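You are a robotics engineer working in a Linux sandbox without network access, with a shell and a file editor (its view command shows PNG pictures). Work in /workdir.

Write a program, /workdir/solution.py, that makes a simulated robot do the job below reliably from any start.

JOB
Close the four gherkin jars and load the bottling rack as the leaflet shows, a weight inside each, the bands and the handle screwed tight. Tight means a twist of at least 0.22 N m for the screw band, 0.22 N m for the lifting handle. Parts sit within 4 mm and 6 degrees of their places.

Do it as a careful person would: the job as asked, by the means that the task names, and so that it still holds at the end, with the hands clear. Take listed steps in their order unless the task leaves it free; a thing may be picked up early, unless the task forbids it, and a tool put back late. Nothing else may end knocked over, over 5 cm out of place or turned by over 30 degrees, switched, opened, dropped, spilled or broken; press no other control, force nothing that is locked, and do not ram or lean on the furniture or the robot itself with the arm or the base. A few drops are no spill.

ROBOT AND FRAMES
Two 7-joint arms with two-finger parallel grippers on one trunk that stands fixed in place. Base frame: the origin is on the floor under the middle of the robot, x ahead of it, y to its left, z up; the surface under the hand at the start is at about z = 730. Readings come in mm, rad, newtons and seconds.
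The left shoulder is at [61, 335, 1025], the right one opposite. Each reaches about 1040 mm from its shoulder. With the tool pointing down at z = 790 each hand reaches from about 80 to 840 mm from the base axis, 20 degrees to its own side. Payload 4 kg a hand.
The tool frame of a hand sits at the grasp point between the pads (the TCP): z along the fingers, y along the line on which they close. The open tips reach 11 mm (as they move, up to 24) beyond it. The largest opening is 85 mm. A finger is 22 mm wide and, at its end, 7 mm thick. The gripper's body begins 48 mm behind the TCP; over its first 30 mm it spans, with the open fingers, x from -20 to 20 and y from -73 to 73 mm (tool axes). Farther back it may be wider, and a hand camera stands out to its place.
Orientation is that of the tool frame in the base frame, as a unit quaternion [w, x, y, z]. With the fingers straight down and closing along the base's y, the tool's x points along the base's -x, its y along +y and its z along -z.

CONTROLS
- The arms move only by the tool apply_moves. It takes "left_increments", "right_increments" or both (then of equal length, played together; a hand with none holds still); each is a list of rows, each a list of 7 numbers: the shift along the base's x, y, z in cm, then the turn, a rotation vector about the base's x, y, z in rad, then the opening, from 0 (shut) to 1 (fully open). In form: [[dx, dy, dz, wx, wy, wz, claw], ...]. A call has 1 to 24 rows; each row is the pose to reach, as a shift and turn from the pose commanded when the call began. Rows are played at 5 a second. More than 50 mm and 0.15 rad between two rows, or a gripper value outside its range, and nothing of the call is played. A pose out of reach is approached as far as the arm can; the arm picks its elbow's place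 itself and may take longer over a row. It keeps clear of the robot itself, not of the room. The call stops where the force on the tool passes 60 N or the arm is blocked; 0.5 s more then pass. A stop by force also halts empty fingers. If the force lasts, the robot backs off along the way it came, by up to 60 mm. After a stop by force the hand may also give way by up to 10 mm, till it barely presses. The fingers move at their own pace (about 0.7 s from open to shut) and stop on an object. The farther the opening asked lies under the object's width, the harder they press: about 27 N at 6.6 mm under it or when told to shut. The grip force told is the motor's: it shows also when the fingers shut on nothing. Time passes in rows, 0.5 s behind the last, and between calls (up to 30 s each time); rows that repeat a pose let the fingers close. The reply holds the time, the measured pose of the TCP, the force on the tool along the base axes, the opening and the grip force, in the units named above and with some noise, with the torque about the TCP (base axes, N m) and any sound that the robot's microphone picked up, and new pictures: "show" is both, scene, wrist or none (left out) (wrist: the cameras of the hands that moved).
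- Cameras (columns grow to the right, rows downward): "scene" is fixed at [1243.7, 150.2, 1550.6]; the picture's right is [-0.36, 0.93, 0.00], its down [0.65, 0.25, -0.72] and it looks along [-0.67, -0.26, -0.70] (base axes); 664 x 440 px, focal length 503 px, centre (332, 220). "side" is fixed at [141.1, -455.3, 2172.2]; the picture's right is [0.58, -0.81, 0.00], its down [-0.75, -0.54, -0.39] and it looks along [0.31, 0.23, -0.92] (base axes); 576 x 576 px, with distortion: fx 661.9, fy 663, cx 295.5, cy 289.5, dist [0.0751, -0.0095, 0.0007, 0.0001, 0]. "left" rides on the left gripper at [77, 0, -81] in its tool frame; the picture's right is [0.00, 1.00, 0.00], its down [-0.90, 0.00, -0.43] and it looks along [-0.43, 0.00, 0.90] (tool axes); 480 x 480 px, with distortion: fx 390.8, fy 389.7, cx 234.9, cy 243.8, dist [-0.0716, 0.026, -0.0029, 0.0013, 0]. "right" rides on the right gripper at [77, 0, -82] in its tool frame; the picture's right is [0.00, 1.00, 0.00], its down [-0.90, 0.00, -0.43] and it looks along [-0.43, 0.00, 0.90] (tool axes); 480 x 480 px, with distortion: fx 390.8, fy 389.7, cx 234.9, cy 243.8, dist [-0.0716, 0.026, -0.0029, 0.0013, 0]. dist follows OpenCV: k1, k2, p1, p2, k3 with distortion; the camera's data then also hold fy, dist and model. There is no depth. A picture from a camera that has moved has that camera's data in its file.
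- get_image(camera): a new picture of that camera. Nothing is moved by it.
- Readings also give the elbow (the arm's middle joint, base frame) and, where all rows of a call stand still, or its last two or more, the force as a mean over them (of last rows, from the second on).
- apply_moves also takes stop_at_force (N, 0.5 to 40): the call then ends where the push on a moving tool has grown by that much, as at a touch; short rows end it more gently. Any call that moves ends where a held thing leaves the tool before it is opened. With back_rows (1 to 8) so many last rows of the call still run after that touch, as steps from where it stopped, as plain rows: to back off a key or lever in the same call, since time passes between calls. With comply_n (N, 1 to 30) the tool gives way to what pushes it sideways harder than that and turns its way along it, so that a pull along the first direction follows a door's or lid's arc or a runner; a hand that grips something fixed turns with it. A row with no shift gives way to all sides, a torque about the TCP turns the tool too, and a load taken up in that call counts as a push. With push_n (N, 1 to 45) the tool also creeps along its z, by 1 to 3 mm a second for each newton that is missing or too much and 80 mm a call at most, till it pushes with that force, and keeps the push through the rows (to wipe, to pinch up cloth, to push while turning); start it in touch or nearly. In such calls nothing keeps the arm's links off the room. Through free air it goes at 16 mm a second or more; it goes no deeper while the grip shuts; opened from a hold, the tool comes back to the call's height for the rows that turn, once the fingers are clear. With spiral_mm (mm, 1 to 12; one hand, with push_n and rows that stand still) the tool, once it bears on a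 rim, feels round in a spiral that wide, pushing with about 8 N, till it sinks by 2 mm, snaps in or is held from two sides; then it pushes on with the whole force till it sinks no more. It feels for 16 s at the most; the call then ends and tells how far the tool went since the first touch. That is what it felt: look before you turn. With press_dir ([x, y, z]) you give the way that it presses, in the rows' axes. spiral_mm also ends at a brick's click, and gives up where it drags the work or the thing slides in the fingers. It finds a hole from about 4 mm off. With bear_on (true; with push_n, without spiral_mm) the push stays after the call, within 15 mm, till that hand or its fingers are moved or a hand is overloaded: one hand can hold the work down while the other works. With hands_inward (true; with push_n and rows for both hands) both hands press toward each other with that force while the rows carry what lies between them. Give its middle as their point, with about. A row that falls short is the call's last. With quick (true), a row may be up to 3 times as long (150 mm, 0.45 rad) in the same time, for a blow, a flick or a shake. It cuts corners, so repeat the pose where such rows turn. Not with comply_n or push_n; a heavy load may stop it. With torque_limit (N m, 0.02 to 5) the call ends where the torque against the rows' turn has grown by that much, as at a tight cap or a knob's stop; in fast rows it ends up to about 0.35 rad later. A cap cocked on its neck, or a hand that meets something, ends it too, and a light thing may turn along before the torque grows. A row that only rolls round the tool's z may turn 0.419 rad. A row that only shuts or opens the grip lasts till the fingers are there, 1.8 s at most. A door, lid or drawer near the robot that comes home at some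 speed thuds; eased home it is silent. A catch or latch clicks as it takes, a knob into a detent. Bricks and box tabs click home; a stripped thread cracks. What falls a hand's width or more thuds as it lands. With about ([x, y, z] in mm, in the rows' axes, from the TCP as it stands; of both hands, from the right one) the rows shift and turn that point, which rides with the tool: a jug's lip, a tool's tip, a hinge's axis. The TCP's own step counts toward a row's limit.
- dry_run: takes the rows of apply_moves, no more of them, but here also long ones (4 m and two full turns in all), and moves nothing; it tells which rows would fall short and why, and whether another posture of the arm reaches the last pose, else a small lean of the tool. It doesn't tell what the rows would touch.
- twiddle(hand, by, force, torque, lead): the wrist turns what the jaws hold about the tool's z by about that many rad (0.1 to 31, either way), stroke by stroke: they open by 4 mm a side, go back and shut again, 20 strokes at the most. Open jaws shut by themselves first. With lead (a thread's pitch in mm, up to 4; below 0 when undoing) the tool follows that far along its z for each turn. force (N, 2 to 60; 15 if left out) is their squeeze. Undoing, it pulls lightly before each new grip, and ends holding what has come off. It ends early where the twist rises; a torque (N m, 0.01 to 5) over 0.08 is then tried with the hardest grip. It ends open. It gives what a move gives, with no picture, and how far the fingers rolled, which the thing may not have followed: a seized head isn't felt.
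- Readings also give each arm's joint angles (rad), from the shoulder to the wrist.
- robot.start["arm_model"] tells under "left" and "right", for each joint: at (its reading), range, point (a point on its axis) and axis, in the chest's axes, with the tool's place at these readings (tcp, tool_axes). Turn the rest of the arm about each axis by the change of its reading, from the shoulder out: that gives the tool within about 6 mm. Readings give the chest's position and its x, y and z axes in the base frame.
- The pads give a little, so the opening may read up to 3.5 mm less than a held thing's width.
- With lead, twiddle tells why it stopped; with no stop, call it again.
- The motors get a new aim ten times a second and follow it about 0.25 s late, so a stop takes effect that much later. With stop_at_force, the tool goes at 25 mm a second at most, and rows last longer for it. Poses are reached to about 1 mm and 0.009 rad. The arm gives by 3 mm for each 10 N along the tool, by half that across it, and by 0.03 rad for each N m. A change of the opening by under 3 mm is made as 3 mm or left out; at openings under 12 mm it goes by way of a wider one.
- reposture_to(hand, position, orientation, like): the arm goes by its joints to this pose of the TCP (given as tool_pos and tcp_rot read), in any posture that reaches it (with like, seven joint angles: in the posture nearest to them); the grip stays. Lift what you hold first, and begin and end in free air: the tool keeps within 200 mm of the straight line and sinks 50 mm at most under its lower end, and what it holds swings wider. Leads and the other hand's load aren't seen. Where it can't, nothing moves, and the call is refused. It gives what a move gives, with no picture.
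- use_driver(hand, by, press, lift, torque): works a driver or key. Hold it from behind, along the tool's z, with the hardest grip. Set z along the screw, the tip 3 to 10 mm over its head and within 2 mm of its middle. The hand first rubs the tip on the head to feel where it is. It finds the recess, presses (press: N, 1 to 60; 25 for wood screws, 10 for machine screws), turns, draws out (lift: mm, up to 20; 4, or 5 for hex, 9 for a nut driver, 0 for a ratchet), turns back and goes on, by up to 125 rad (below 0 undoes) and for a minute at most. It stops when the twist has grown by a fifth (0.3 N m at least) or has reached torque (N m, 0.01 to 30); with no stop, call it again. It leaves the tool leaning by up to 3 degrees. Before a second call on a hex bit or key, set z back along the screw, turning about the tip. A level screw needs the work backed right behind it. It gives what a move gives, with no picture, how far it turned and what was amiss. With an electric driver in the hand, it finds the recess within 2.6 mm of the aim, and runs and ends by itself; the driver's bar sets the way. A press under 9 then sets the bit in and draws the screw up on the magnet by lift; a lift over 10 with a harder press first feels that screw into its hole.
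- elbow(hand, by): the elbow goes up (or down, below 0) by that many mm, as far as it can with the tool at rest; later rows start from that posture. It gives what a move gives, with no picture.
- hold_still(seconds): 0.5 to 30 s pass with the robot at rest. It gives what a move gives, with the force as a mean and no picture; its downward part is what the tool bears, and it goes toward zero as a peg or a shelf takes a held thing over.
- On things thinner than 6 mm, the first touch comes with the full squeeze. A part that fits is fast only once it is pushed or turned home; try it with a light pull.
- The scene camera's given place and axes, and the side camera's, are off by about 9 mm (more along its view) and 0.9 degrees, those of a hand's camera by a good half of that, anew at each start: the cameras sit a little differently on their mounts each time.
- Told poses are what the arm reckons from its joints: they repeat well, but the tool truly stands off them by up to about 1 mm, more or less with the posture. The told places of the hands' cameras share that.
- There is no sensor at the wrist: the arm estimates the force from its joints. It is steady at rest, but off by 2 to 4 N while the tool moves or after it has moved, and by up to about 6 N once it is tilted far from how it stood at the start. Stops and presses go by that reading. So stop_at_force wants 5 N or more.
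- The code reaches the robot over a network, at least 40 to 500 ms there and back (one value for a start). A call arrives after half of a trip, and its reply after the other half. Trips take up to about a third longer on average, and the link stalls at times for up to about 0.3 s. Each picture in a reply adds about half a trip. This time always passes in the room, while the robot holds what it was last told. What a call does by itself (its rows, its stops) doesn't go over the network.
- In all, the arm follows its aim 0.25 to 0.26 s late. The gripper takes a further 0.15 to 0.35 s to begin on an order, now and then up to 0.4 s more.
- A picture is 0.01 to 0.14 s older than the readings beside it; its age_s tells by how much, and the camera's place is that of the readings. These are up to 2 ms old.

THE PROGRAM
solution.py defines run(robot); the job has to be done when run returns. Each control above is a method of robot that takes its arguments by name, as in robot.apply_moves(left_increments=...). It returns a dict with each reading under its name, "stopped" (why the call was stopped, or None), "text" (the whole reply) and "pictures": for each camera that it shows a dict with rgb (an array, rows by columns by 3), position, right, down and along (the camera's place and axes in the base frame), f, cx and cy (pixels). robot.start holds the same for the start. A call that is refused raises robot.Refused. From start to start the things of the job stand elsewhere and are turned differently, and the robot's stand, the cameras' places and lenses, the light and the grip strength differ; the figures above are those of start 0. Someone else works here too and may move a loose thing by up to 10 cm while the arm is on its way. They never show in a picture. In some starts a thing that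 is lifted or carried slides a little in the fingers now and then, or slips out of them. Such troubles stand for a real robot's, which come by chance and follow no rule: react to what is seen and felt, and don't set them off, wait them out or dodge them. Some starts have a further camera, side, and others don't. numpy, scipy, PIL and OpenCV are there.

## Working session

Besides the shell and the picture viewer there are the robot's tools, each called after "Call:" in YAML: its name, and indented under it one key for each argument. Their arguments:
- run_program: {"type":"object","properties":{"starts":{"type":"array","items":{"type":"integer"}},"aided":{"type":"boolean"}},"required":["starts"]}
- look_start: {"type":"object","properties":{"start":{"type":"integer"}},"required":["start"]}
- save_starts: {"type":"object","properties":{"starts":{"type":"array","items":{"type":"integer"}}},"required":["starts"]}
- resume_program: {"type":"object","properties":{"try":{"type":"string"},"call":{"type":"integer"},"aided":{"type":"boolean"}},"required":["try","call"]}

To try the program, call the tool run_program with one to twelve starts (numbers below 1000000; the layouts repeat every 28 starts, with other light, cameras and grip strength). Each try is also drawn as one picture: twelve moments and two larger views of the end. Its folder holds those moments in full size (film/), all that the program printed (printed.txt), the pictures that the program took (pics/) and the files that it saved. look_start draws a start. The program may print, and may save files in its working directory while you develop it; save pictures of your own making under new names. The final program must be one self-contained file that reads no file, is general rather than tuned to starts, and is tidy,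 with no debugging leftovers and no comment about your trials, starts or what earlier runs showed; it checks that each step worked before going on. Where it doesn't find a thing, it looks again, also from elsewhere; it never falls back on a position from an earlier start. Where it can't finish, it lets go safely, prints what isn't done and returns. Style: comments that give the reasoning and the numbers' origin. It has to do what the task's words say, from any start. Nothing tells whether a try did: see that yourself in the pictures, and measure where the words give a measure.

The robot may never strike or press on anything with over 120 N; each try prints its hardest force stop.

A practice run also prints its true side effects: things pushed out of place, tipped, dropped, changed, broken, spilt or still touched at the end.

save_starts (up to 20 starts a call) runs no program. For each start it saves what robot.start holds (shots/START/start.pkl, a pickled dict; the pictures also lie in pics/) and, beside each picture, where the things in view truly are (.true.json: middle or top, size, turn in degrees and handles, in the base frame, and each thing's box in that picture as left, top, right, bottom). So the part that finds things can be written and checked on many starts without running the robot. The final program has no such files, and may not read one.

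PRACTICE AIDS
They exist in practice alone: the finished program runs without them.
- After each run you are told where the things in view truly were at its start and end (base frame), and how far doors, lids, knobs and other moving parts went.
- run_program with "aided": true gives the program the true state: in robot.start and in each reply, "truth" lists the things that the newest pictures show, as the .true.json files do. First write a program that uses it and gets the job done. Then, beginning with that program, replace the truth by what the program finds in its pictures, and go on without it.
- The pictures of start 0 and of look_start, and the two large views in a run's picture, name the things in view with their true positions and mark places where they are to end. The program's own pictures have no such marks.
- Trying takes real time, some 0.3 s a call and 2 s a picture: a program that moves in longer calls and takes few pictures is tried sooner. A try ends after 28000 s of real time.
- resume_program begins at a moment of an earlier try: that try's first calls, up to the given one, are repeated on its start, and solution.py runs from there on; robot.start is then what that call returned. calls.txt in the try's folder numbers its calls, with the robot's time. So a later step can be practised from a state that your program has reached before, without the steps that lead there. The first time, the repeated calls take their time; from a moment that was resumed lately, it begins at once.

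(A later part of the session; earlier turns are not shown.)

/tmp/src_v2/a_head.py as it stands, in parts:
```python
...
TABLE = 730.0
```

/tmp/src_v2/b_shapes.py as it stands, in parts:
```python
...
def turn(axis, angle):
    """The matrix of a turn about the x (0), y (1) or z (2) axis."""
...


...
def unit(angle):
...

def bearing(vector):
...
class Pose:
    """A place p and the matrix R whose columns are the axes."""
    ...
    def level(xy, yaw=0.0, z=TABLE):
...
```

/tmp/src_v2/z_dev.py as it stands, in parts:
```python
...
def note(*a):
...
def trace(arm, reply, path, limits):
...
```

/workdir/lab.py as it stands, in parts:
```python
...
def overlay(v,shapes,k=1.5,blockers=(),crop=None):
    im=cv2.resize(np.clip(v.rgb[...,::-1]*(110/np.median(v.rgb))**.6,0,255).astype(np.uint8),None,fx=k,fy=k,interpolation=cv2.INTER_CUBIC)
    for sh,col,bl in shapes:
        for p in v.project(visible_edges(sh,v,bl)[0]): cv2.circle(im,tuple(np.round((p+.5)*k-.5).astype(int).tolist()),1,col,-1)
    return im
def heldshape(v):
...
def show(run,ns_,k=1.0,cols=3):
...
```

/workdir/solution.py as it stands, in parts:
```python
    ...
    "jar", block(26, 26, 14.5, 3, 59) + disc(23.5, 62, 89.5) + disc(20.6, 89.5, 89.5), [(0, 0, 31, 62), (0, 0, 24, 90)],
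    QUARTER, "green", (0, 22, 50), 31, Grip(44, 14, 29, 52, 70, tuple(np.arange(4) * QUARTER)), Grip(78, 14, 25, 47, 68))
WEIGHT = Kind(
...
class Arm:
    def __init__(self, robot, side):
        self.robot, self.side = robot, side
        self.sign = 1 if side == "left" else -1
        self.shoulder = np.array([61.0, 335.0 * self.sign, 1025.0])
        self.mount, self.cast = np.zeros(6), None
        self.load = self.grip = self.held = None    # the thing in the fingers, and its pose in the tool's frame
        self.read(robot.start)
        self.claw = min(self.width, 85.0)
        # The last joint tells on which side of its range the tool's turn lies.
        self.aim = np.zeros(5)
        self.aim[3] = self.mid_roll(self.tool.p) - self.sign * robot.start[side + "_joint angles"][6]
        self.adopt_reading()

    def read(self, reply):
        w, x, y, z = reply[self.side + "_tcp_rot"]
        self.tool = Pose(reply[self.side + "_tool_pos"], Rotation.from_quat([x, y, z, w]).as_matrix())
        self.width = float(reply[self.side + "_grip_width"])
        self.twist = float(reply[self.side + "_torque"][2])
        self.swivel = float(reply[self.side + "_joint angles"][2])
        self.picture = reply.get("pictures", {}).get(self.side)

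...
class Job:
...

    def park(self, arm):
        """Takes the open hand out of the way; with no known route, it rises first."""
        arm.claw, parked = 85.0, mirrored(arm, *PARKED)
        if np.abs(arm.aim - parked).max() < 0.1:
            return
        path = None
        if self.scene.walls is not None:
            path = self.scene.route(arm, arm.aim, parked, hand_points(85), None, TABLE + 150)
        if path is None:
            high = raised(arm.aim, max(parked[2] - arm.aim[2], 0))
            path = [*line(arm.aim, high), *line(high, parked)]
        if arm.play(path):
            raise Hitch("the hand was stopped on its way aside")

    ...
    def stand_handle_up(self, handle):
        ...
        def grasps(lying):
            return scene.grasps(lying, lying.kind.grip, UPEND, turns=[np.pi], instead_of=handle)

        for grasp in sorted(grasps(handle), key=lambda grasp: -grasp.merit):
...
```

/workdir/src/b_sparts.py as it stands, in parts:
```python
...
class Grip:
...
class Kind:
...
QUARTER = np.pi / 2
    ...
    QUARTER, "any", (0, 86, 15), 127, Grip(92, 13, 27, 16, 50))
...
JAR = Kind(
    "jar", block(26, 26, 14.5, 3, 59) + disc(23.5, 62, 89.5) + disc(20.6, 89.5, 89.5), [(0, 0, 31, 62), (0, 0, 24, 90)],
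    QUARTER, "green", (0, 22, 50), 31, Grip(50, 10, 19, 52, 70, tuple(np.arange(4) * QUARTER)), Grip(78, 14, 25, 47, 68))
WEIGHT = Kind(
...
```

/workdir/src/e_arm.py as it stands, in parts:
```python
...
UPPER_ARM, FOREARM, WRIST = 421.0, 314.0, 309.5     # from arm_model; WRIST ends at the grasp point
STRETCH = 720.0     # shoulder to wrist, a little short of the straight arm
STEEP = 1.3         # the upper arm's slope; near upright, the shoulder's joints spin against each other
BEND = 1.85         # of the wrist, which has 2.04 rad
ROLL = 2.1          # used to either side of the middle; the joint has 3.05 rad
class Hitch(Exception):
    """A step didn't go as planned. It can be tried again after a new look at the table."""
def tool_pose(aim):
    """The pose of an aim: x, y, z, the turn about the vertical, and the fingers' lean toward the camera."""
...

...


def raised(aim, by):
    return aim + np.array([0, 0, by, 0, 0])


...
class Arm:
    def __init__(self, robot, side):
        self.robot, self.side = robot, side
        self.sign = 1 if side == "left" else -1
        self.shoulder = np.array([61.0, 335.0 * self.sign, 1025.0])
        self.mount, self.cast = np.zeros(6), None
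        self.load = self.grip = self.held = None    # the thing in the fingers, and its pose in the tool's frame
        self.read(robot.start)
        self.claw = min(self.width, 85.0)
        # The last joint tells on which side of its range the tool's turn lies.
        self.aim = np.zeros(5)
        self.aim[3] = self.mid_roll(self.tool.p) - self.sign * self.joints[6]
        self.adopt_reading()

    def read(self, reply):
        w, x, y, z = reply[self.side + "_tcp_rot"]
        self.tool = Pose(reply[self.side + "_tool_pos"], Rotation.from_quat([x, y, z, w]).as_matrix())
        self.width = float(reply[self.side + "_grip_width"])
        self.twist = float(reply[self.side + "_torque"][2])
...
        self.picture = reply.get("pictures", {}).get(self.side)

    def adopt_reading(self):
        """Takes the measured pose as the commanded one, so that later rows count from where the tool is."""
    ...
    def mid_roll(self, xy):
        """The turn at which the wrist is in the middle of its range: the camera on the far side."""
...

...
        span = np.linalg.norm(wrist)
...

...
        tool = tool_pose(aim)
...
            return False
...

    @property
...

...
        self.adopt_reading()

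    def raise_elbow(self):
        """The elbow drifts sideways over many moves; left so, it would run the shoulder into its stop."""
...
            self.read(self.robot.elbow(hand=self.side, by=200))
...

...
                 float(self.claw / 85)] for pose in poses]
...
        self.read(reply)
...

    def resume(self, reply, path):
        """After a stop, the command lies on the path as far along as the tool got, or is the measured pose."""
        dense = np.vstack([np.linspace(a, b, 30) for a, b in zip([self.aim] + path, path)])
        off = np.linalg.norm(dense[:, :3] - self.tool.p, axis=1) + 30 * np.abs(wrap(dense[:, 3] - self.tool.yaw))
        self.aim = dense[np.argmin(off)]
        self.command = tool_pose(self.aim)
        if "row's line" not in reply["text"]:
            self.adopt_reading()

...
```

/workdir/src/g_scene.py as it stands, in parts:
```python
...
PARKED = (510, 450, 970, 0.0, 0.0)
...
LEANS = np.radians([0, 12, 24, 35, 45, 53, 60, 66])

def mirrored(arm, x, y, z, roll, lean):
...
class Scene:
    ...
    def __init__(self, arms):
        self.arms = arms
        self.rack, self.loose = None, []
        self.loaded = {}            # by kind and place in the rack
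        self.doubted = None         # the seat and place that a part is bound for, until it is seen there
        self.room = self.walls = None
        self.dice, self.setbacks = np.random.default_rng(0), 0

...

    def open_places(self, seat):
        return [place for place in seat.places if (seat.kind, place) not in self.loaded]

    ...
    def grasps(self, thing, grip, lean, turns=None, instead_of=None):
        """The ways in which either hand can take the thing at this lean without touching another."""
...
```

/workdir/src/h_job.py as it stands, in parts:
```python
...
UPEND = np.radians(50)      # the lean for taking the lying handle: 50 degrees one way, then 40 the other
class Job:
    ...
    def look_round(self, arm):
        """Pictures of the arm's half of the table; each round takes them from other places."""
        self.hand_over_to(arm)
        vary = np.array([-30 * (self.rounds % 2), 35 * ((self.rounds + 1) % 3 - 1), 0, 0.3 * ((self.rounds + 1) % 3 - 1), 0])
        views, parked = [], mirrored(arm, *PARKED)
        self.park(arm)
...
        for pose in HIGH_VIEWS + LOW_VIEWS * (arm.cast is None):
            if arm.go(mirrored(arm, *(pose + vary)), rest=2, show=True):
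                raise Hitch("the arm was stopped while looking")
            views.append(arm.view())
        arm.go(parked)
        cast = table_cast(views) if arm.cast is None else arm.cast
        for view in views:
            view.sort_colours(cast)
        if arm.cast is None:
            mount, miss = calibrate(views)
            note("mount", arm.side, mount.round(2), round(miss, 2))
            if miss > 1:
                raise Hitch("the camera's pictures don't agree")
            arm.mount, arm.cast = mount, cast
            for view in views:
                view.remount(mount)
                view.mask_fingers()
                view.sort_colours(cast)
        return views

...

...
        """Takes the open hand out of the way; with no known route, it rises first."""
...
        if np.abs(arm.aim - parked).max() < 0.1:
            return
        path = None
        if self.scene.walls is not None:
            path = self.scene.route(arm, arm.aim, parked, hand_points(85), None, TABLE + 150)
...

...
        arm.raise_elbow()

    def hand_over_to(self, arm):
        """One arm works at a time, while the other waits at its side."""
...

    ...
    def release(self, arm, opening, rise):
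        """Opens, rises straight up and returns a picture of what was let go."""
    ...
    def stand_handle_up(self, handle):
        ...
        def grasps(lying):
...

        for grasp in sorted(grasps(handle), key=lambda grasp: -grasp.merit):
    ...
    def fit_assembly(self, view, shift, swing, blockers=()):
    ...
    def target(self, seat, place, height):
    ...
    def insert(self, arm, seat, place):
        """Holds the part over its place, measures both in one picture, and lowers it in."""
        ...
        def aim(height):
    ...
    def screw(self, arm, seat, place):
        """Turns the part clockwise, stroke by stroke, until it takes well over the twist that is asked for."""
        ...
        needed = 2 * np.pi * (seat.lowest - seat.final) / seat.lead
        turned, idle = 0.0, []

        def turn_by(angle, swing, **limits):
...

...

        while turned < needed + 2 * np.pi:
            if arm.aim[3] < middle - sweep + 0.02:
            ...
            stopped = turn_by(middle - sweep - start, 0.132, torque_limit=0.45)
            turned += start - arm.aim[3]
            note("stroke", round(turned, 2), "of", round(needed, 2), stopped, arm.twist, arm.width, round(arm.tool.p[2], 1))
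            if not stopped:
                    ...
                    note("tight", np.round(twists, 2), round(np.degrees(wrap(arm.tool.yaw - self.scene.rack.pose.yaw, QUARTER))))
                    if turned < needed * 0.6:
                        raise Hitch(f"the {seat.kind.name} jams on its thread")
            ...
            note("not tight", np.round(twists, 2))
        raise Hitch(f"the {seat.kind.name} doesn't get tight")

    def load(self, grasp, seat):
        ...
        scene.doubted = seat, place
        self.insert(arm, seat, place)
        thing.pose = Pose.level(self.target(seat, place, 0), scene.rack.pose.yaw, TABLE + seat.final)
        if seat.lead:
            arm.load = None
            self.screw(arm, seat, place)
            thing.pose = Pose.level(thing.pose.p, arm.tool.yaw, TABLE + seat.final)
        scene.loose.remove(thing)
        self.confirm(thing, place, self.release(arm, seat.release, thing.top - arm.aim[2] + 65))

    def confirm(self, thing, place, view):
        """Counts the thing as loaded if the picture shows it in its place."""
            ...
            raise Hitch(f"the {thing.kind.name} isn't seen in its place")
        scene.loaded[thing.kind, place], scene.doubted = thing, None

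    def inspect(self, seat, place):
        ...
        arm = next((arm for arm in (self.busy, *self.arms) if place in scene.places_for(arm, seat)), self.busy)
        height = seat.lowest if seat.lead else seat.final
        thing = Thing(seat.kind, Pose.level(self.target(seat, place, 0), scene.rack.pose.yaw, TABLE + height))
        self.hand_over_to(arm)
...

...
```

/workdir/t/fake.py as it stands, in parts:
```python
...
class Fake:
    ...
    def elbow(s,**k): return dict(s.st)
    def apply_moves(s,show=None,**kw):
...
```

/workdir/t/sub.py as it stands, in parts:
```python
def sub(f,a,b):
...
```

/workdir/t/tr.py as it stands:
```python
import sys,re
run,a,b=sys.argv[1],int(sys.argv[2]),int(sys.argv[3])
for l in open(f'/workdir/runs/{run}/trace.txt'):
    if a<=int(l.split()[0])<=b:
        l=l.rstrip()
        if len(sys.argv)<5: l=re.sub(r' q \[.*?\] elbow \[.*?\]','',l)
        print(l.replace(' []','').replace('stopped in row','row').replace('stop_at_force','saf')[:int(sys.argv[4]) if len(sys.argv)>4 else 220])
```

```bash
cd /workdir && python3 - <<'E'
import sys; sys.path.insert(0,'t')
from sub import sub
A='e_arm.py'; H='h_job.py'
sub('b_sparts.py','Grip(44, 14, 29, 52','Grip(50, 10, 19, 52')
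sub('b_sparts.py','''JAR = Kind(''','''# The fingers' links would meet the jar's rim if the tips reached lower than 36 mm.
JAR = Kind(''')
sub(A,'''        self.swivel = float(reply[self.side + "_joint angles"][2])
''','''        self.joints = reply[self.side + "_joint angles"]
''')
sub(A,'''self.sign * robot.start[side + "_joint angles"][6]''','''self.sign * self.joints[6]''')
s=open('src/'+A).read()
a=s.index('    def reaches(self'); b=s.index('    def resume(self')
s=s[:a]+'''    def slopes(self, wrist):
        """Of upper arm and forearm with the elbow up, by the law of cosines; the wrist counts from the shoulder."""
        span = np.linalg.norm(wrist)
        return [np.arcsin(wrist[2] / span) + sign * np.arccos((own ** 2 + span ** 2 - other ** 2) / (2 * own * span))
                for sign, own, other in ((1, UPPER_ARM, FOREARM), (-1, FOREARM, UPPER_ARM))]

    def reaches(self, aim, slack=0.0, overbend=True):
        """With `overbend`, the wrist may go through its straight position."""
        tool = tool_pose(aim)
        wrist, fingers = tool([0, 0, -WRIST]) - self.shoulder, tool.R[:, 2]
        if (not 320 - 3 * slack < np.linalg.norm(wrist) < STRETCH + slack
                or abs(aim[3] - self.mid_roll(aim)) > ROLL + slack / 20):
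            return False
        upper, fore = self.slopes(wrist)
        along, under = (np.r_[np.cos(slope) * unit(bearing(wrist)), np.sin(slope)] for slope in (fore, fore - QUARTER))
        return upper < STEEP + slack / 200 and fingers @ along > np.cos(BEND) and (overbend or fingers @ under > 0.1)

    @property
    def flipped(self):
        """Whether the wrist has wound itself over, which moves the tool's range of turn by half a turn."""
        return abs(self.joints[4]) > 1.8 or self.joints[5] < -0.7

    def unflip(self, aim):
        """Goes to an aim in front of the shoulder in the plain posture: elbow up, and no twist in the arm."""
        x, y, z, w = Rotation.from_matrix(tool_pose(aim).R).as_quat().tolist()
        self.read(self.robot.reposture_to(hand=self.side, position=aim[:3].tolist(), orientation=[w, x, y, z],
                                          like=[0, 0.35, 0, 1.5, 0, 1.3, 0]))
        self.aim = aim
        self.adopt_reading()

    def raise_elbow(self):
        """The elbow drifts sideways over many moves; left so, it would run the shoulder into its stop."""
        if abs(self.joints[2]) > 0.5:
            self.read(self.robot.elbow(hand=self.side, by=200))
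            note("elbow", self.side, self.joints[2], (self.tool.p - self.aim[:3]).round(1))

    def send(self, poses, **options):
        rows = [[*((pose.p - self.command.p) / 10).tolist(), *turn_between(self.command, pose).tolist(),
                 float(self.claw / 85)] for pose in poses]
        reply = self.robot.apply_moves(**{self.side + "_increments": rows}, **options)
        self.read(reply)
        self.command = poses[-1]
        return reply

    def play(self, path, rest=0, show=False, **limits):
        """Goes through the aims and rests some rows at the last. Returns whether it was stopped."""
        # After a move that fell short, the tool may lean sideways, which no aim describes.
        askew = turn_between(self.command, tool_pose(self.aim))
        if np.linalg.norm(askew) > 0.04:
            self.send([Pose(self.command.p, Rotation.from_rotvec(part).as_matrix() @ self.command.R)
                       for part in np.linspace(0 * askew, askew, 12)])
        path = list(path) + [path[-1]] * rest
        while path:
            aims, path = path[:24], path[24:]
            reply = self.send([tool_pose(aim) for aim in aims], **limits, show="wrist" if show and not path else "none")
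            trace(self, reply, aims, limits)
            if reply["stopped"]:
                self.resume(reply, aims)
                return True
            self.aim = np.array(aims[-1], float)
            if "out of reach" in reply["text"]:
                self.adopt_reading()
        return False

'''+s[b:]
open('src/'+A,'w').write(s)
sub(A,'''def raised(aim, by):''','''def turn_between(start, end):
    return Rotation.from_matrix(end.R @ start.R.T).as_rotvec()


def raised(aim, by):''')
sub(H,'''        self.park(arm)
        arm.raise_elbow()
''','''        self.park(arm)
        self.set_posture(arm)
''')
sub(H,'''        self.hand_over_to(arm)
        arm.raise_elbow()
        arm.claw = grip.opening''','''        self.hand_over_to(arm)
        self.set_posture(arm)
        arm.claw = grip.opening''')
sub(H,'''    def park(self, arm):
        """Takes the open hand out of the way; with no known route, it rises first."""
        arm.claw, parked = 85.0, mirrored(arm, *PARKED)
''','''    def park(self, arm, place=PARKED):
        """Takes the open hand out of the way; with no known route, it rises first."""
        arm.claw, parked = 85.0, mirrored(arm, *place)
''')
sub(H,'''    def hand_over_to(self, arm):''','''    def set_posture(self, arm):
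        if arm.flipped:
            note("flipped", arm.side, arm.joints)
            self.park(arm, CLEAR)
            arm.unflip(mirrored(arm, *CLEAR))
        arm.raise_elbow()

    def hand_over_to(self, arm):''')
sub('g_scene.py','''LEANS =''','''CLEAR = (500, 280, 1030, 0.0, 0.0)      # with the 200 mm of free air around it that a change of posture needs
LEANS =''')
sub(H,'''            return scene.grasps(lying, lying.kind.grip, UPEND, turns=[np.pi], instead_of=handle)
''','''            # A wrist that is bent backward would wind itself over in the swing.
            return [grasp for grasp in scene.grasps(lying, lying.kind.grip, UPEND, turns=[np.pi], instead_of=handle)
                    if grasp.arm.reaches(grasp.aim, overbend=False)]
''')
E
python3 t/fake.py 1 2 3 7 12 14 17 23 25 6 9 13; python3 t/rep.py 018 | cut -c1-150
```

```text
1 ok 2s rows 1705 calls 219 [800. -82.] [570.   0.] jR0* hR0* jL0* RACKR24 RACKR12 RACKR12 RACKR0 jL24* wL35* hR0* hR50*
2 ok 2s rows 1595 calls 200 [660.  -1.] [560. -10.] bR0* RACKR12 RACKR0 wL35* lL35* bR24* hR0* hR50*
3 ok 2s rows 1686 calls 213 [ 670. -115.] [550. -30.] lR0* lR0* jL0* RACKR0 RACKR0 jR24* jL35* wL12* hR0* hR50*
7 ok 2s rows 1550 calls 196 [772.  89.] [550.  20.] jL0* wL0* RACKL12 RACKL12 RACKL0 jL24* lL12* hR50*
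12 ok 1s rows 1573 calls 196 [ 661. -102.] [530. -50.] bR0* RACKR0 RACKR0 jL24* wR24* lR12* lL12* hR50*
14 ok 2s rows 1618 calls 210 [ 704. -103.] [580.   0.] lL0* lL0* lL0* RACKR0 RACKR0 RACKR0 jL24* jL45* bR12* hR50*
17 ok 2s rows 1826 calls 227 [819.  33.] [600.   0.] wL0* wR0* hR0* bL0* RACKL24 RACKL12 RACKL12 jL12* lL12* hR0* hL50*
23 ok 2s rows 1670 calls 220 [714.  -8.] [570.   0.] wR0* wR0* lL0* RACKL12 RACKL0 jL12* jL12* lL12* bL35* hR0* hR50*
25 ok 2s rows 1664 calls 208 [ 596. -165.] [ 490. -100.] wR0* RACKR0 RACKR0 jL12* jL12* jR24* bR45* hL12* hL50*
6 ok 1s rows 1469 calls 180 [630.   1.] [570.   0.] RACKR0 jL12* wL12* wL12* bL24* hR50*
9 ok 2s rows 1564 calls 195 [612. -13.] [570.   0.] jR0* jL0* RACKL0 jL12* jR24* lL12* hR0* hR50*
13 ok 2s rows 1647 calls 195 [ 553. -123.] [520. -60.] lL0* RACKL0 jL24* wL24* wL24* hR0* hR50*
== 018_start2 {'look': 0.6, 'down': 0.62, 'rack': 0.58, 'load': 0.41, 'placed': 0.44} leans [0, 12, 35, 50]
   59 201 HITCH the fingers didn't get hold of the jar
   79 273 HITCH the fingers didn't get hold of the jar
   100 353 load jar 0.41 [-3.9 0.1 0. ] 0.0 slid 0.53 [-0.5 1.1 -5.8]
   114 399 slip jar 0.0 [575. 165. 774.]
   114 399 HITCH the jar has slipped
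   169 570 down weight 0.69 [2.6 6.8] 0.0
   378 1135 HITCH the handle has come off its thread
   400 1217 rack 0.62 [-4.22 -1.56] -0.5
   405 1232 HITCH the handle has come off its thread
   422 1283 HITCH row 1 steps farther than a row can; nothing moved
   422 1283 HITCH row 1 steps farther than a row can; nothing moved
   422 1283 HITCH row 1 steps farther than a row can; nothing moved
   422 1283 HITCH row 1 steps farther than a row can; nothing moved
   422 1283 HITCH row 1 steps farther than a row can; nothing moved
   422 1283 HITCH row 1 steps farther than a row can; nothing moved
   422 1283 HITCH row 1 steps farther than a row can; nothing moved
   422 1283 HITCH row 1 steps farther than a row can; nothing moved
   422 1283 HITCH row 1 steps farther than a row can; nothing moved
== 018_start17 {'look': 0.58, 'down': 0.6, 'rack': 0.61, 'load': 0.47, 'placed': 0.5} leans [0, 12, 24, 50]
   61 195 rack 0.68 [ 5.63 -3.41] -3.23
   80 250 HITCH the fingers didn't get hold of the jar
   100 328 HITCH the fingers didn't get hold of the jar
   128 435 load jar 0.47 [-1.7 0. 0. ] 0.0 slid 0.53 [-0.8 -0.1 -1.9]
   134 456 HITCH the fingers didn't get hold of the jar
   168 572 HITCH the fingers didn't get hold of the jar
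   324 1040 not tight [ 0. -0.11 0.01 0.02 0.47 0.37 0.41 0.32 0.17 0.49]
   364 1133 not tight [ 0. -0.03 -0.06 0.16 0.28 0.27 0.16 0.18 0.35 0.59]
== 018_start25 {'look': 0.6, 'down': 0.61, 'rack': 0.67, 'load': 0.46, 'placed': 0.54} leans [0, 12]
   78 266 HITCH the fingers didn't get hold of the jar
   98 346 HITCH the fingers didn't get hold of the jar
   119 433 HITCH the fingers didn't get hold of the jar
   140 518 HITCH the fingers didn't get hold of the jar
   160 602 HITCH the fingers didn't get hold of the jar
== 018_start35 {'look': 0.63, 'down': 0.62, 'rack': 0.67} leans [0, 12]
   65 196 HITCH the fingers didn't get hold of the jar
   85 265 HITCH the fingers didn't get hold of the jar
   105 338 HITCH the fingers didn't get hold of the jar
   125 412 HITCH the fingers didn't get hold of the jar
   145 486 HITCH the fingers didn't get hold of the jar
== 018_start42 {'look': 0.57, 'down': 0.56, 'rack': 0.52, 'load': 0.45, 'placed': 0.4} leans [0, 12, 24, 45, 50]
   75 221 load jar 0.45 [-3. 0.3 0. ] 0.0 slid 0.7 [-0.4 -1. -6.5]
```

```bash
cd /workdir && grep -A3 -B1 "not tight" runs/018_start17/notes.txt runs/017_start2/notes.txt | cut -c10-170; grep -h " tight" runs/018_*/notes.txt runs/017*/notes.txt| cut -c1-120; grep -h placed runs/018_*/notes.txt | awk '{print $4}' | sort | uniq -c; grep -h "placed lid\|placed band\|placed handle" runs/018_start42/notes.txt
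```

```text
start17/notes.txt-315 1031 stroke 9.71 of 8.98 True -0.04 54.8 837.8
start17/notes.txt:324 1040 not tight [ 0.   -0.11  0.01  0.02  0.47  0.37  0.41  0.32  0.17  0.49]
start17/notes.txt-325 1041 stroke 9.75 of 8.98 True -0.04 53.9 837.7
start17/notes.txt-330 1046 tight [0.   0.04 0.04 0.14 0.3  0.94] -20
start17/notes.txt-333 1052 rack 0.67 [-0.12  0.5 ] 0.17

start17/notes.txt-355 1124 stroke 9.75 of 8.98 True 0.0 54.3 833.5
start17/notes.txt:364 1133 not tight [ 0.   -0.03 -0.06  0.16  0.28  0.27  0.16  0.18  0.35  0.59]
start17/notes.txt-365 1134 stroke 9.82 of 8.98 True -0.03 53.9 833.1
start17/notes.txt-369 1139 tight [ 0.    0.01 -0.03  0.4   0.84] 23
start17/notes.txt-372 1144 rack 0.66 [-0.12  0.12] -0.0

start2/notes.txt-262 813 stroke 9.72 of 8.98 True -0.02 54.8 840.8
start2/notes.txt:271 821 not tight [ 0.   -0.    0.06  0.1   0.22  0.24  0.24  0.2   0.1  -0.  ]
start2/notes.txt-275 830 stroke 9.89 of 8.98 True 0.12 54.3 840.7
start2/notes.txt-281 836 tight [0.   0.04 0.06 0.1  0.1  0.55 0.76] 1
start2/notes.txt-284 840 rack 0.68 [-0.38 -0.5 ] 0.08
285 944 tight [0.   0.12 0.18 0.82] 10
324 1040 not tight [ 0.   -0.11  0.01  0.02  0.47  0.37  0.41  0.32  0.17  0.49]
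330 1046 tight [0.   0.04 0.04 0.14 0.3  0.94] -20
364 1133 not tight [ 0.   -0.03 -0.06  0.16  0.28  0.27  0.16  0.18  0.35  0.59]
369 1139 tight [ 0.    0.01 -0.03  0.4   0.84] 23
399 1218 tight [ 0.    0.02 -0.05  0.15  0.25  0.8 ] 5
465 1438 tight [0.   0.1  0.13 0.45 0.49] 12
245 778 tight [0.   0.09 0.12 0.15 0.67] 10
275 855 tight [ 0.   -0.03  0.    0.06  0.44  0.73] 40
303 930 tight [0.   0.07 0.35 0.93] -16
345 1042 tight [0.   0.01 0.05 0.05 0.52 0.8 ] 45
200 562 tight [0.   0.12 0.24 0.29 1.01] 8
232 639 tight [0.   0.15 0.16 0.15 0.18 0.5  0.57] 42
265 719 tight [ 0.    0.   -0.04  0.01  0.68] -39
302 812 tight [0.   0.11 0.09 0.52 1.04] 8
361 996 tight [0.   0.31 0.42 0.48] -19
237 741 tight [0.   0.04 0.02 0.03 0.06 0.63] -37
271 821 not tight [ 0.   -0.    0.06  0.1   0.22  0.24  0.24  0.2   0.1  -0.  ]
281 836 tight [0.   0.04 0.06 0.1  0.1  0.55 0.76] 1
310 910 tight [ 0.   -0.03  0.    0.59  0.76] -15
383 1125 tight [ 0.   -0.08 -0.08 -0.08  0.36  0.44  0.49] 44
449 1333 tight [0.   0.34 0.35 0.44 0.5 ] -15
209 598 tight [ 0.   -0.11 -0.09  0.38  0.88] -36
238 674 tight [ 0.    0.04 -0.03  0.53  0.87] -4
270 754 tight [0.   0.01 0.08 0.7 ] 5
300 833 tight [0.   0.02 0.   0.46 1.01] 39
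356 1010 tight [0.   0.62] -18
     12 band
      2 handle
     14 jar
     12 lid
      3 ring
     12 weight
148 428 placed lid 0.68 [-0.09 -0.09] in rack [-46.7  46. ] free 0.69 [-0.3 -0.1 -0.3]
155 446 placed lid 0.72 [0.07 0.43] in rack [46.8 47.9] free 0.73 [-0.2 -0.3  0.5]
162 466 placed lid 0.68 [0.39 0.16] in rack [ 48.1 -46.1] free 0.69 [0.3 0.  0.1]
169 483 placed lid 0.72 [-0.02 -0.41] in rack [-46.6 -47.3] free 0.72 [-0.2 -0.1 -0.7]
203 567 placed band 0.65 [-0.43 -0.3 ] in rack [-47.  -47.3] free 0.65 [-0.   0.4  1. ]
235 643 placed band 0.67 [ 0.39 -1.59] in rack [ 48.4 -48.5] free 0.69 [ 0.8 -0.3  1.6]
268 724 placed band 0.55 [ 0.32 -1.41] in rack [47.2 46.7] free 0.58 [0.1 1.  2.1]
305 817 placed band 0.66 [0.04 0.54] in rack [-47.2  46.1] free 0.67 [ 0.2 -0.8  2. ]
363 999 placed handle 0.68 [-0.27 -0.18] in rack [ 0.4 -0. ] free 0.69 [ 1.1 -0.3  2. ]
```

```bash
cd /workdir && grep -ho "heard: [a-z ,]*" runs/*/trace.txt | sort | uniq -c; python3 t/tr.py 018_start17 313 332 170; python3 - <<'E'
from lab import *
show('018_start42',[203,235,268,305,363,313][:5],k=1.0,cols=3)
E
```

```text
      1 heard: crash
313 1027.2 right 16 aim [581.28, -63.65, 837.87, -0.79, 0.0] err [0.4, -0.2, 0.3] rot 0.2 w 63.6 F [-0.2, -0.1, 0.2] T -0.15 q [0.29, 0.876, -0.363, 1.248, 0.319, 1.072, 
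314 1029.4 right 2 aim [581.28, -63.65, 837.87, -0.79, 0.0] err [0.2, -0.4, 0.1] rot 0.2 w 54.8 F [-0.5, -0.3, 0.0] T -0.15 q [0.29, 0.876, -0.363, 1.25, 0.318, 1.07, 1.6
315 1031.0 right 17 aim [581.28, -63.65, 836.64, -2.99, 0.0] err [0.3, -0.2, 1.2] rot 110.1 w 54.8 F [2.0, 0.6, 0.8] T -0.04 q [0.321, 0.867, -0.3, 1.248, 0.264, 1.063, 1
316 1032.0 right 1 aim [581.28, -63.65, 837.79, -1.1, -0.0] err [0.4, -0.2, 0.1] rot 0.2 w 54.8 F [2.1, 1.3, 0.9] T -0.17 q [0.325, 0.866, -0.293, 1.248, 0.257, 1.063, 1.
317 1033.0 right 1 aim [581.28, -63.65, 837.77, -1.12, -0.0] err [0.4, -0.3, 0.1] rot 0.1 w 54.8 F [1.7, 1.0, 1.1] T -0.05 q [0.326, 0.866, -0.288, 1.248, 0.253, 1.061, 1
318 1034.0 right 1 aim [581.28, -63.65, 837.76, -1.15, -0.0] err [0.3, -0.2, 0.1] rot 0.1 w 54.8 F [1.4, 1.0, 1.2] T -0.04 q [0.33, 0.864, -0.283, 1.248, 0.248, 1.061, 1.
319 1035.0 right 1 aim [581.28, -63.65, 837.74, -1.17, -0.0] err [0.2, -0.2, 0.2] rot 0.6 w 54.3 F [1.5, 0.4, 1.6] T 0.41 q [0.332, 0.864, -0.278, 1.248, 0.244, 1.061, 1.
320 1036.1 right 1 aim [581.28, -63.65, 837.73, -1.2, -0.0] err [0.2, -0.2, 0.2] rot 0.7 w 54.3 F [1.2, 0.8, 1.3] T 0.31 q [0.335, 0.864, -0.272, 1.248, 0.239, 1.061, 1.3
321 1037.1 right 1 aim [581.28, -63.65, 837.72, -1.22, -0.0] err [0.2, -0.2, 0.2] rot 0.6 w 54.3 F [1.3, 0.9, 1.1] T 0.35 q [0.339, 0.862, -0.265, 1.248, 0.234, 1.059, 1.
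322 1038.1 right 1 aim [581.28, -63.65, 837.7, -1.25, -0.0] err [0.2, -0.2, 0.2] rot 0.3 w 53.9 F [0.9, 0.4, 0.7] T 0.26 q [0.34, 0.862, -0.258, 1.248, 0.227, 1.059, 1.27
323 1039.1 right 1 aim [581.28, -63.65, 837.69, -1.27, -0.0] err [0.2, -0.2, 0.2] rot 0.4 w 53.7 F [0.5, -0.2, 1.0] T 0.11 q [0.344, 0.86, -0.253, 1.248, 0.222, 1.059, 1.
324 1040.2 right 1 aim [581.28, -63.65, 837.67, -1.3, -0.0] err [0.4, 0.0, 0.1] rot 0.7 w 53.7 F [0.7, -0.3, 1.6] T 0.43 q [0.346, 0.86, -0.248, 1.248, 0.218, 1.059, 1.23
325 1041.3 right 13 aim [581.28, -63.65, 836.73, -2.99, -0.0] err [-0.5, 1.3, 1.0] rot 94.7 w 53.9 F [-0.2, -0.2, 1.5] T -0.04 q [0.353, 0.862, -0.239, 1.241, 0.208, 1.06
326 1042.5 right 1 aim [581.28, -63.65, 837.69, -1.36, -0.0] err [-0.5, 1.1, 0.3] rot 0.3 w 53.9 F [0.2, 1.4, 1.4] T -0.02 q [0.351, 0.855, -0.236, 1.257, 0.202, 1.047, 1
327 1043.5 right 1 aim [581.28, -63.65, 837.67, -1.39, -0.0] err [0.1, 0.8, 0.6] rot 0.5 w 53.9 F [-0.4, 1.7, 2.8] T -0.02 q [0.351, 0.857, -0.23, 1.251, 0.194, 1.052, 1.
328 1044.5 right 1 aim [581.28, -63.65, 837.66, -1.41, -0.0] err [-0.4, 1.0, 0.6] rot 0.6 w 53.9 F [-0.1, 2.2, 2.6] T 0.08 q [0.358, 0.853, -0.223, 1.257, 0.194, 1.047, 1
329 1045.5 right 1 aim [581.28, -63.65, 837.64, -1.44, -0.0] err [-0.4, 0.9, 0.7] rot 0.8 w 53.9 F [-0.2, 1.8, 3.8] T 0.24 q [0.358, 0.855, -0.222, 1.253, 0.187, 1.051, 1
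330 1046.5 right 1 aim [581.28, -63.65, 837.63, -1.46, -0.0] err [-0.6, 1.0, 0.7] rot 1.7 w 53.9 F [-0.6, 2.1, 3.8] T 0.88 q [0.361, 0.855, -0.216, 1.253, 0.187, 1.051, 1
331 1048.1 right 4 aim [581.28, -63.65, 837.63, -1.3, -0.0] err [-0.1, 0.2, 0.7] rot 0.2 w 53.9 F [-1.5, 1.6, 3.4] T -0.11 q [0.346, 0.859, -0.25, 1.25, 0.218, 1.058, 1.2
332 1050.0 right 2 aim [581.28, -63.65, 837.63, -1.3, -0.0] err [0.2, -1.0, 0.4] rot 0.6 w 62.7 F [0.2, 0.3, 1.5] T -0.11 q [0.347, 0.855, -0.248, 1.258, 0.225, 1.049, 1.Traceback (most recent call last):
  File "<stdin>", line 2, in <module>
  File "/workdir/lab.py", line 68, in show
    im=overlay(v,sh,k); cv2.putText(im,str(n),(5,20),0,.7,(0,0,255),2); ims.append(im)
  File "/workdir/lab.py", line 54, in overlay
    for p in v.project(visible_edges(sh,v,bl)[0]): cv2.circle(im,tuple(np.round((p+.5)*k-.5).astype(int).tolist()),1,col,-1)
                       ~~~~~~~~~~~~~^^^^^^^^^
  File "/workdir/src/d_fit.py", line 12, in visible_edges
    points, ways = np.vstack(points), np.vstack(ways)
                   ~~~~~~~~~^^^^^^^^
    return _nx.concatenate(arrs, 0, dtype=dtype, casting=casting)
           ~~~~~~~~~~~~~~~^^^^^^^^^^^^^^^^^^^^^^^^^^^^^^^^^^^^^^^
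ValueError: need at least one array to concatenate
```

View /tmp/g.png

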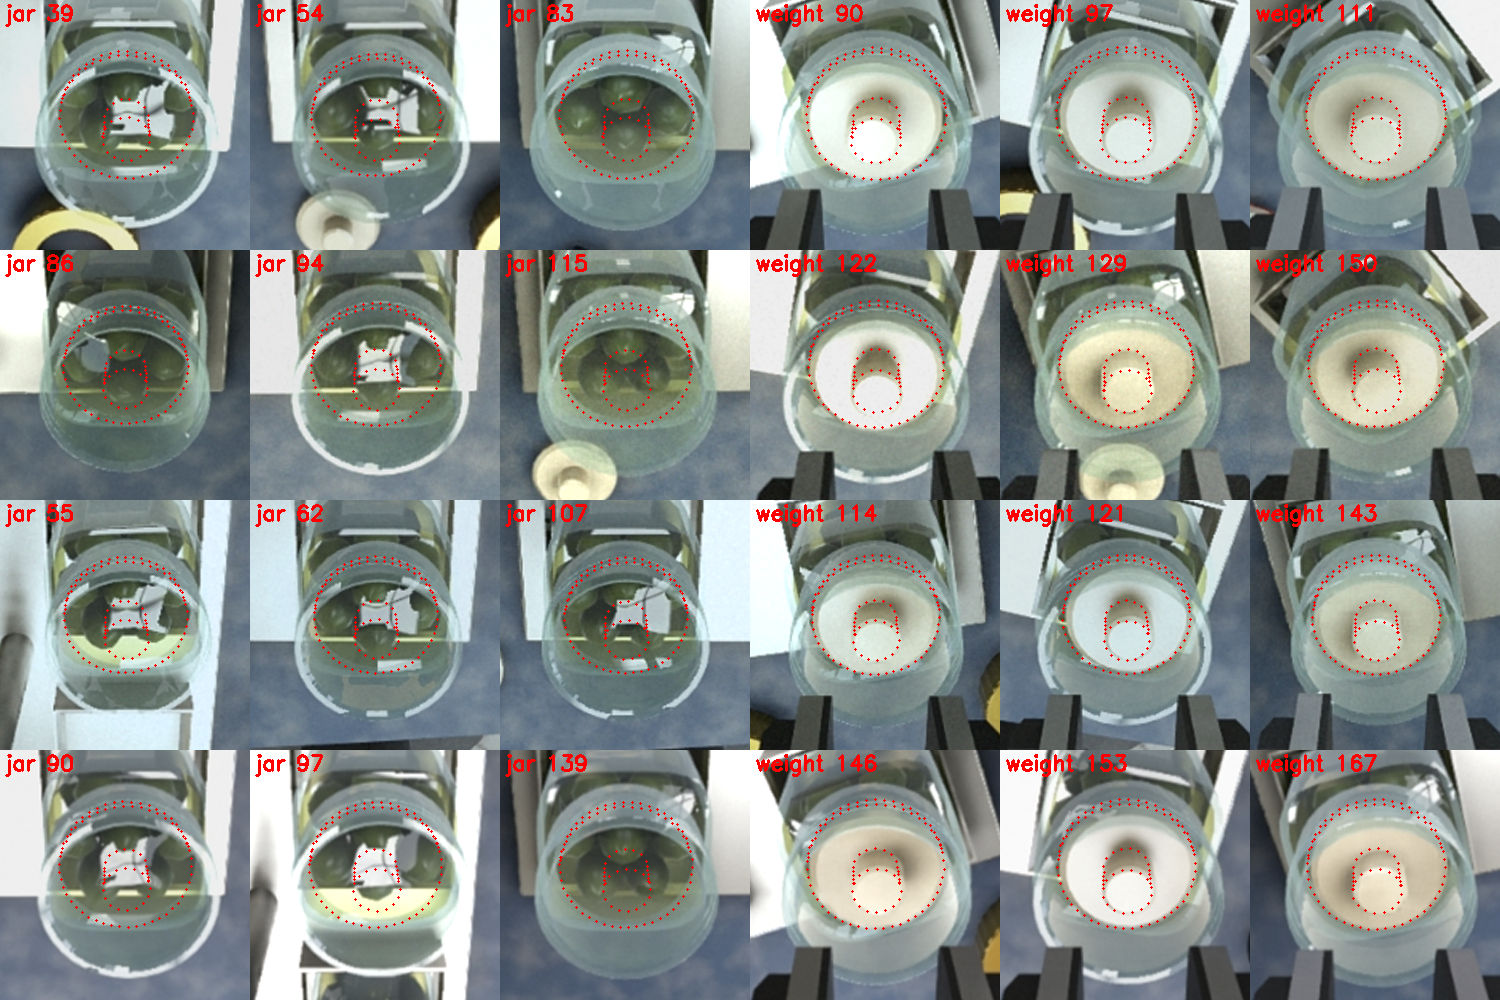

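```bash
cd /workdir && python3 - <<'E'
import sys; sys.path.insert(0,'t')
from sub import sub
H='h_job.py'; G='g_scene.py'
sub('/workdir/lab.py',"    for sh,col,bl in shapes:\n","    for sh,col,bl in shapes:\n        if not sh: continue\n")
sub(G,'''        self.room = self.walls = None
''','''        self.turned = 0.0           # how far that part has been screwed on
        self.room = self.walls = None
''')
sub(G,'''                    self.doubted = None
''','''                    self.doubted, self.turned = None, 0.0
''')
sub(G,'''    def open_places(self, seat):''','''    def count_in(self, thing, place):
        self.loaded[thing.kind, place], self.doubted, self.turned = thing, None, 0.0

    def open_places(self, seat):''')
sub(H,'''        scene.loaded[thing.kind, place], scene.doubted = thing, None
''','''        scene.count_in(thing, place)
''')
sub(H,'''        self.insert(arm, seat, place)
        thing.pose = Pose.level(self.target(seat, place, 0), scene.rack.pose.yaw, TABLE + seat.final)
        if seat.lead:
            arm.load = None
            self.screw(arm, seat, place)
            thing.pose = Pose.level(thing.pose.p, arm.tool.yaw, TABLE + seat.final)
        scene.loose.remove(thing)
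        self.confirm(thing, place, self.release(arm, seat.release, thing.top - arm.aim[2] + 65))
''','''        if not scene.turned:
            self.insert(arm, seat, place)
        scene.loose.remove(thing)
        arm.load = None
        if seat.lead:
            self.screw(arm, seat, place)
            scene.count_in(thing, place)
        thing.pose = Pose.level(self.target(seat, place, 0), (arm.tool if seat.lead else scene.rack.pose).yaw,
                                TABLE + seat.final)
        view = self.release(arm, seat.release, thing.top - arm.aim[2] + 65)
        if seat.lead:
            self.fit_assembly(view, 3, 2)
        else:
            self.confirm(thing, place, view)
''')
sub(H,'''        height = seat.lowest if seat.lead else seat.final
''','''        height = seat.lowest - seat.lead * scene.turned / (2 * np.pi) if seat.lead else seat.final
''')
sub(H,'''        turned, idle = 0.0, []
''','''        scene, idle = self.scene, []
''')
sub(H,'''        while turned < needed + 2 * np.pi:''','''        while scene.turned < needed + 2 * np.pi:''')
sub(H,'''            turned += start - arm.aim[3]
            note("stroke", round(turned, 2),''','''            scene.turned += start - arm.aim[3]
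            note("stroke", round(scene.turned, 2),''')
sub(H,'''                    if turned < needed * 0.6:''','''                    if scene.turned < needed * 0.6:''')
sub(H,'''        raise Hitch(f"the {seat.kind.name} doesn't get tight")''','''        scene.turned = 0.0
        raise Hitch(f"the {seat.kind.name} doesn't get tight")''')
E
python3 t/fake.py 1 25 && python3 build.py
```

```text
1 ok 2s rows 1705 calls 219 [800. -82.] [570.   0.] jR0* hR0* jL0* RACKR24 RACKR12 RACKR12 RACKR0 jL24* wL35* hR0* hR50*
25 ok 2s rows 1664 calls 208 [ 596. -165.] [ 490. -100.] wR0* RACKR0 RACKR0 jL12* jL12* jR24* bR45* hL12* hL50*
1653 lines
```

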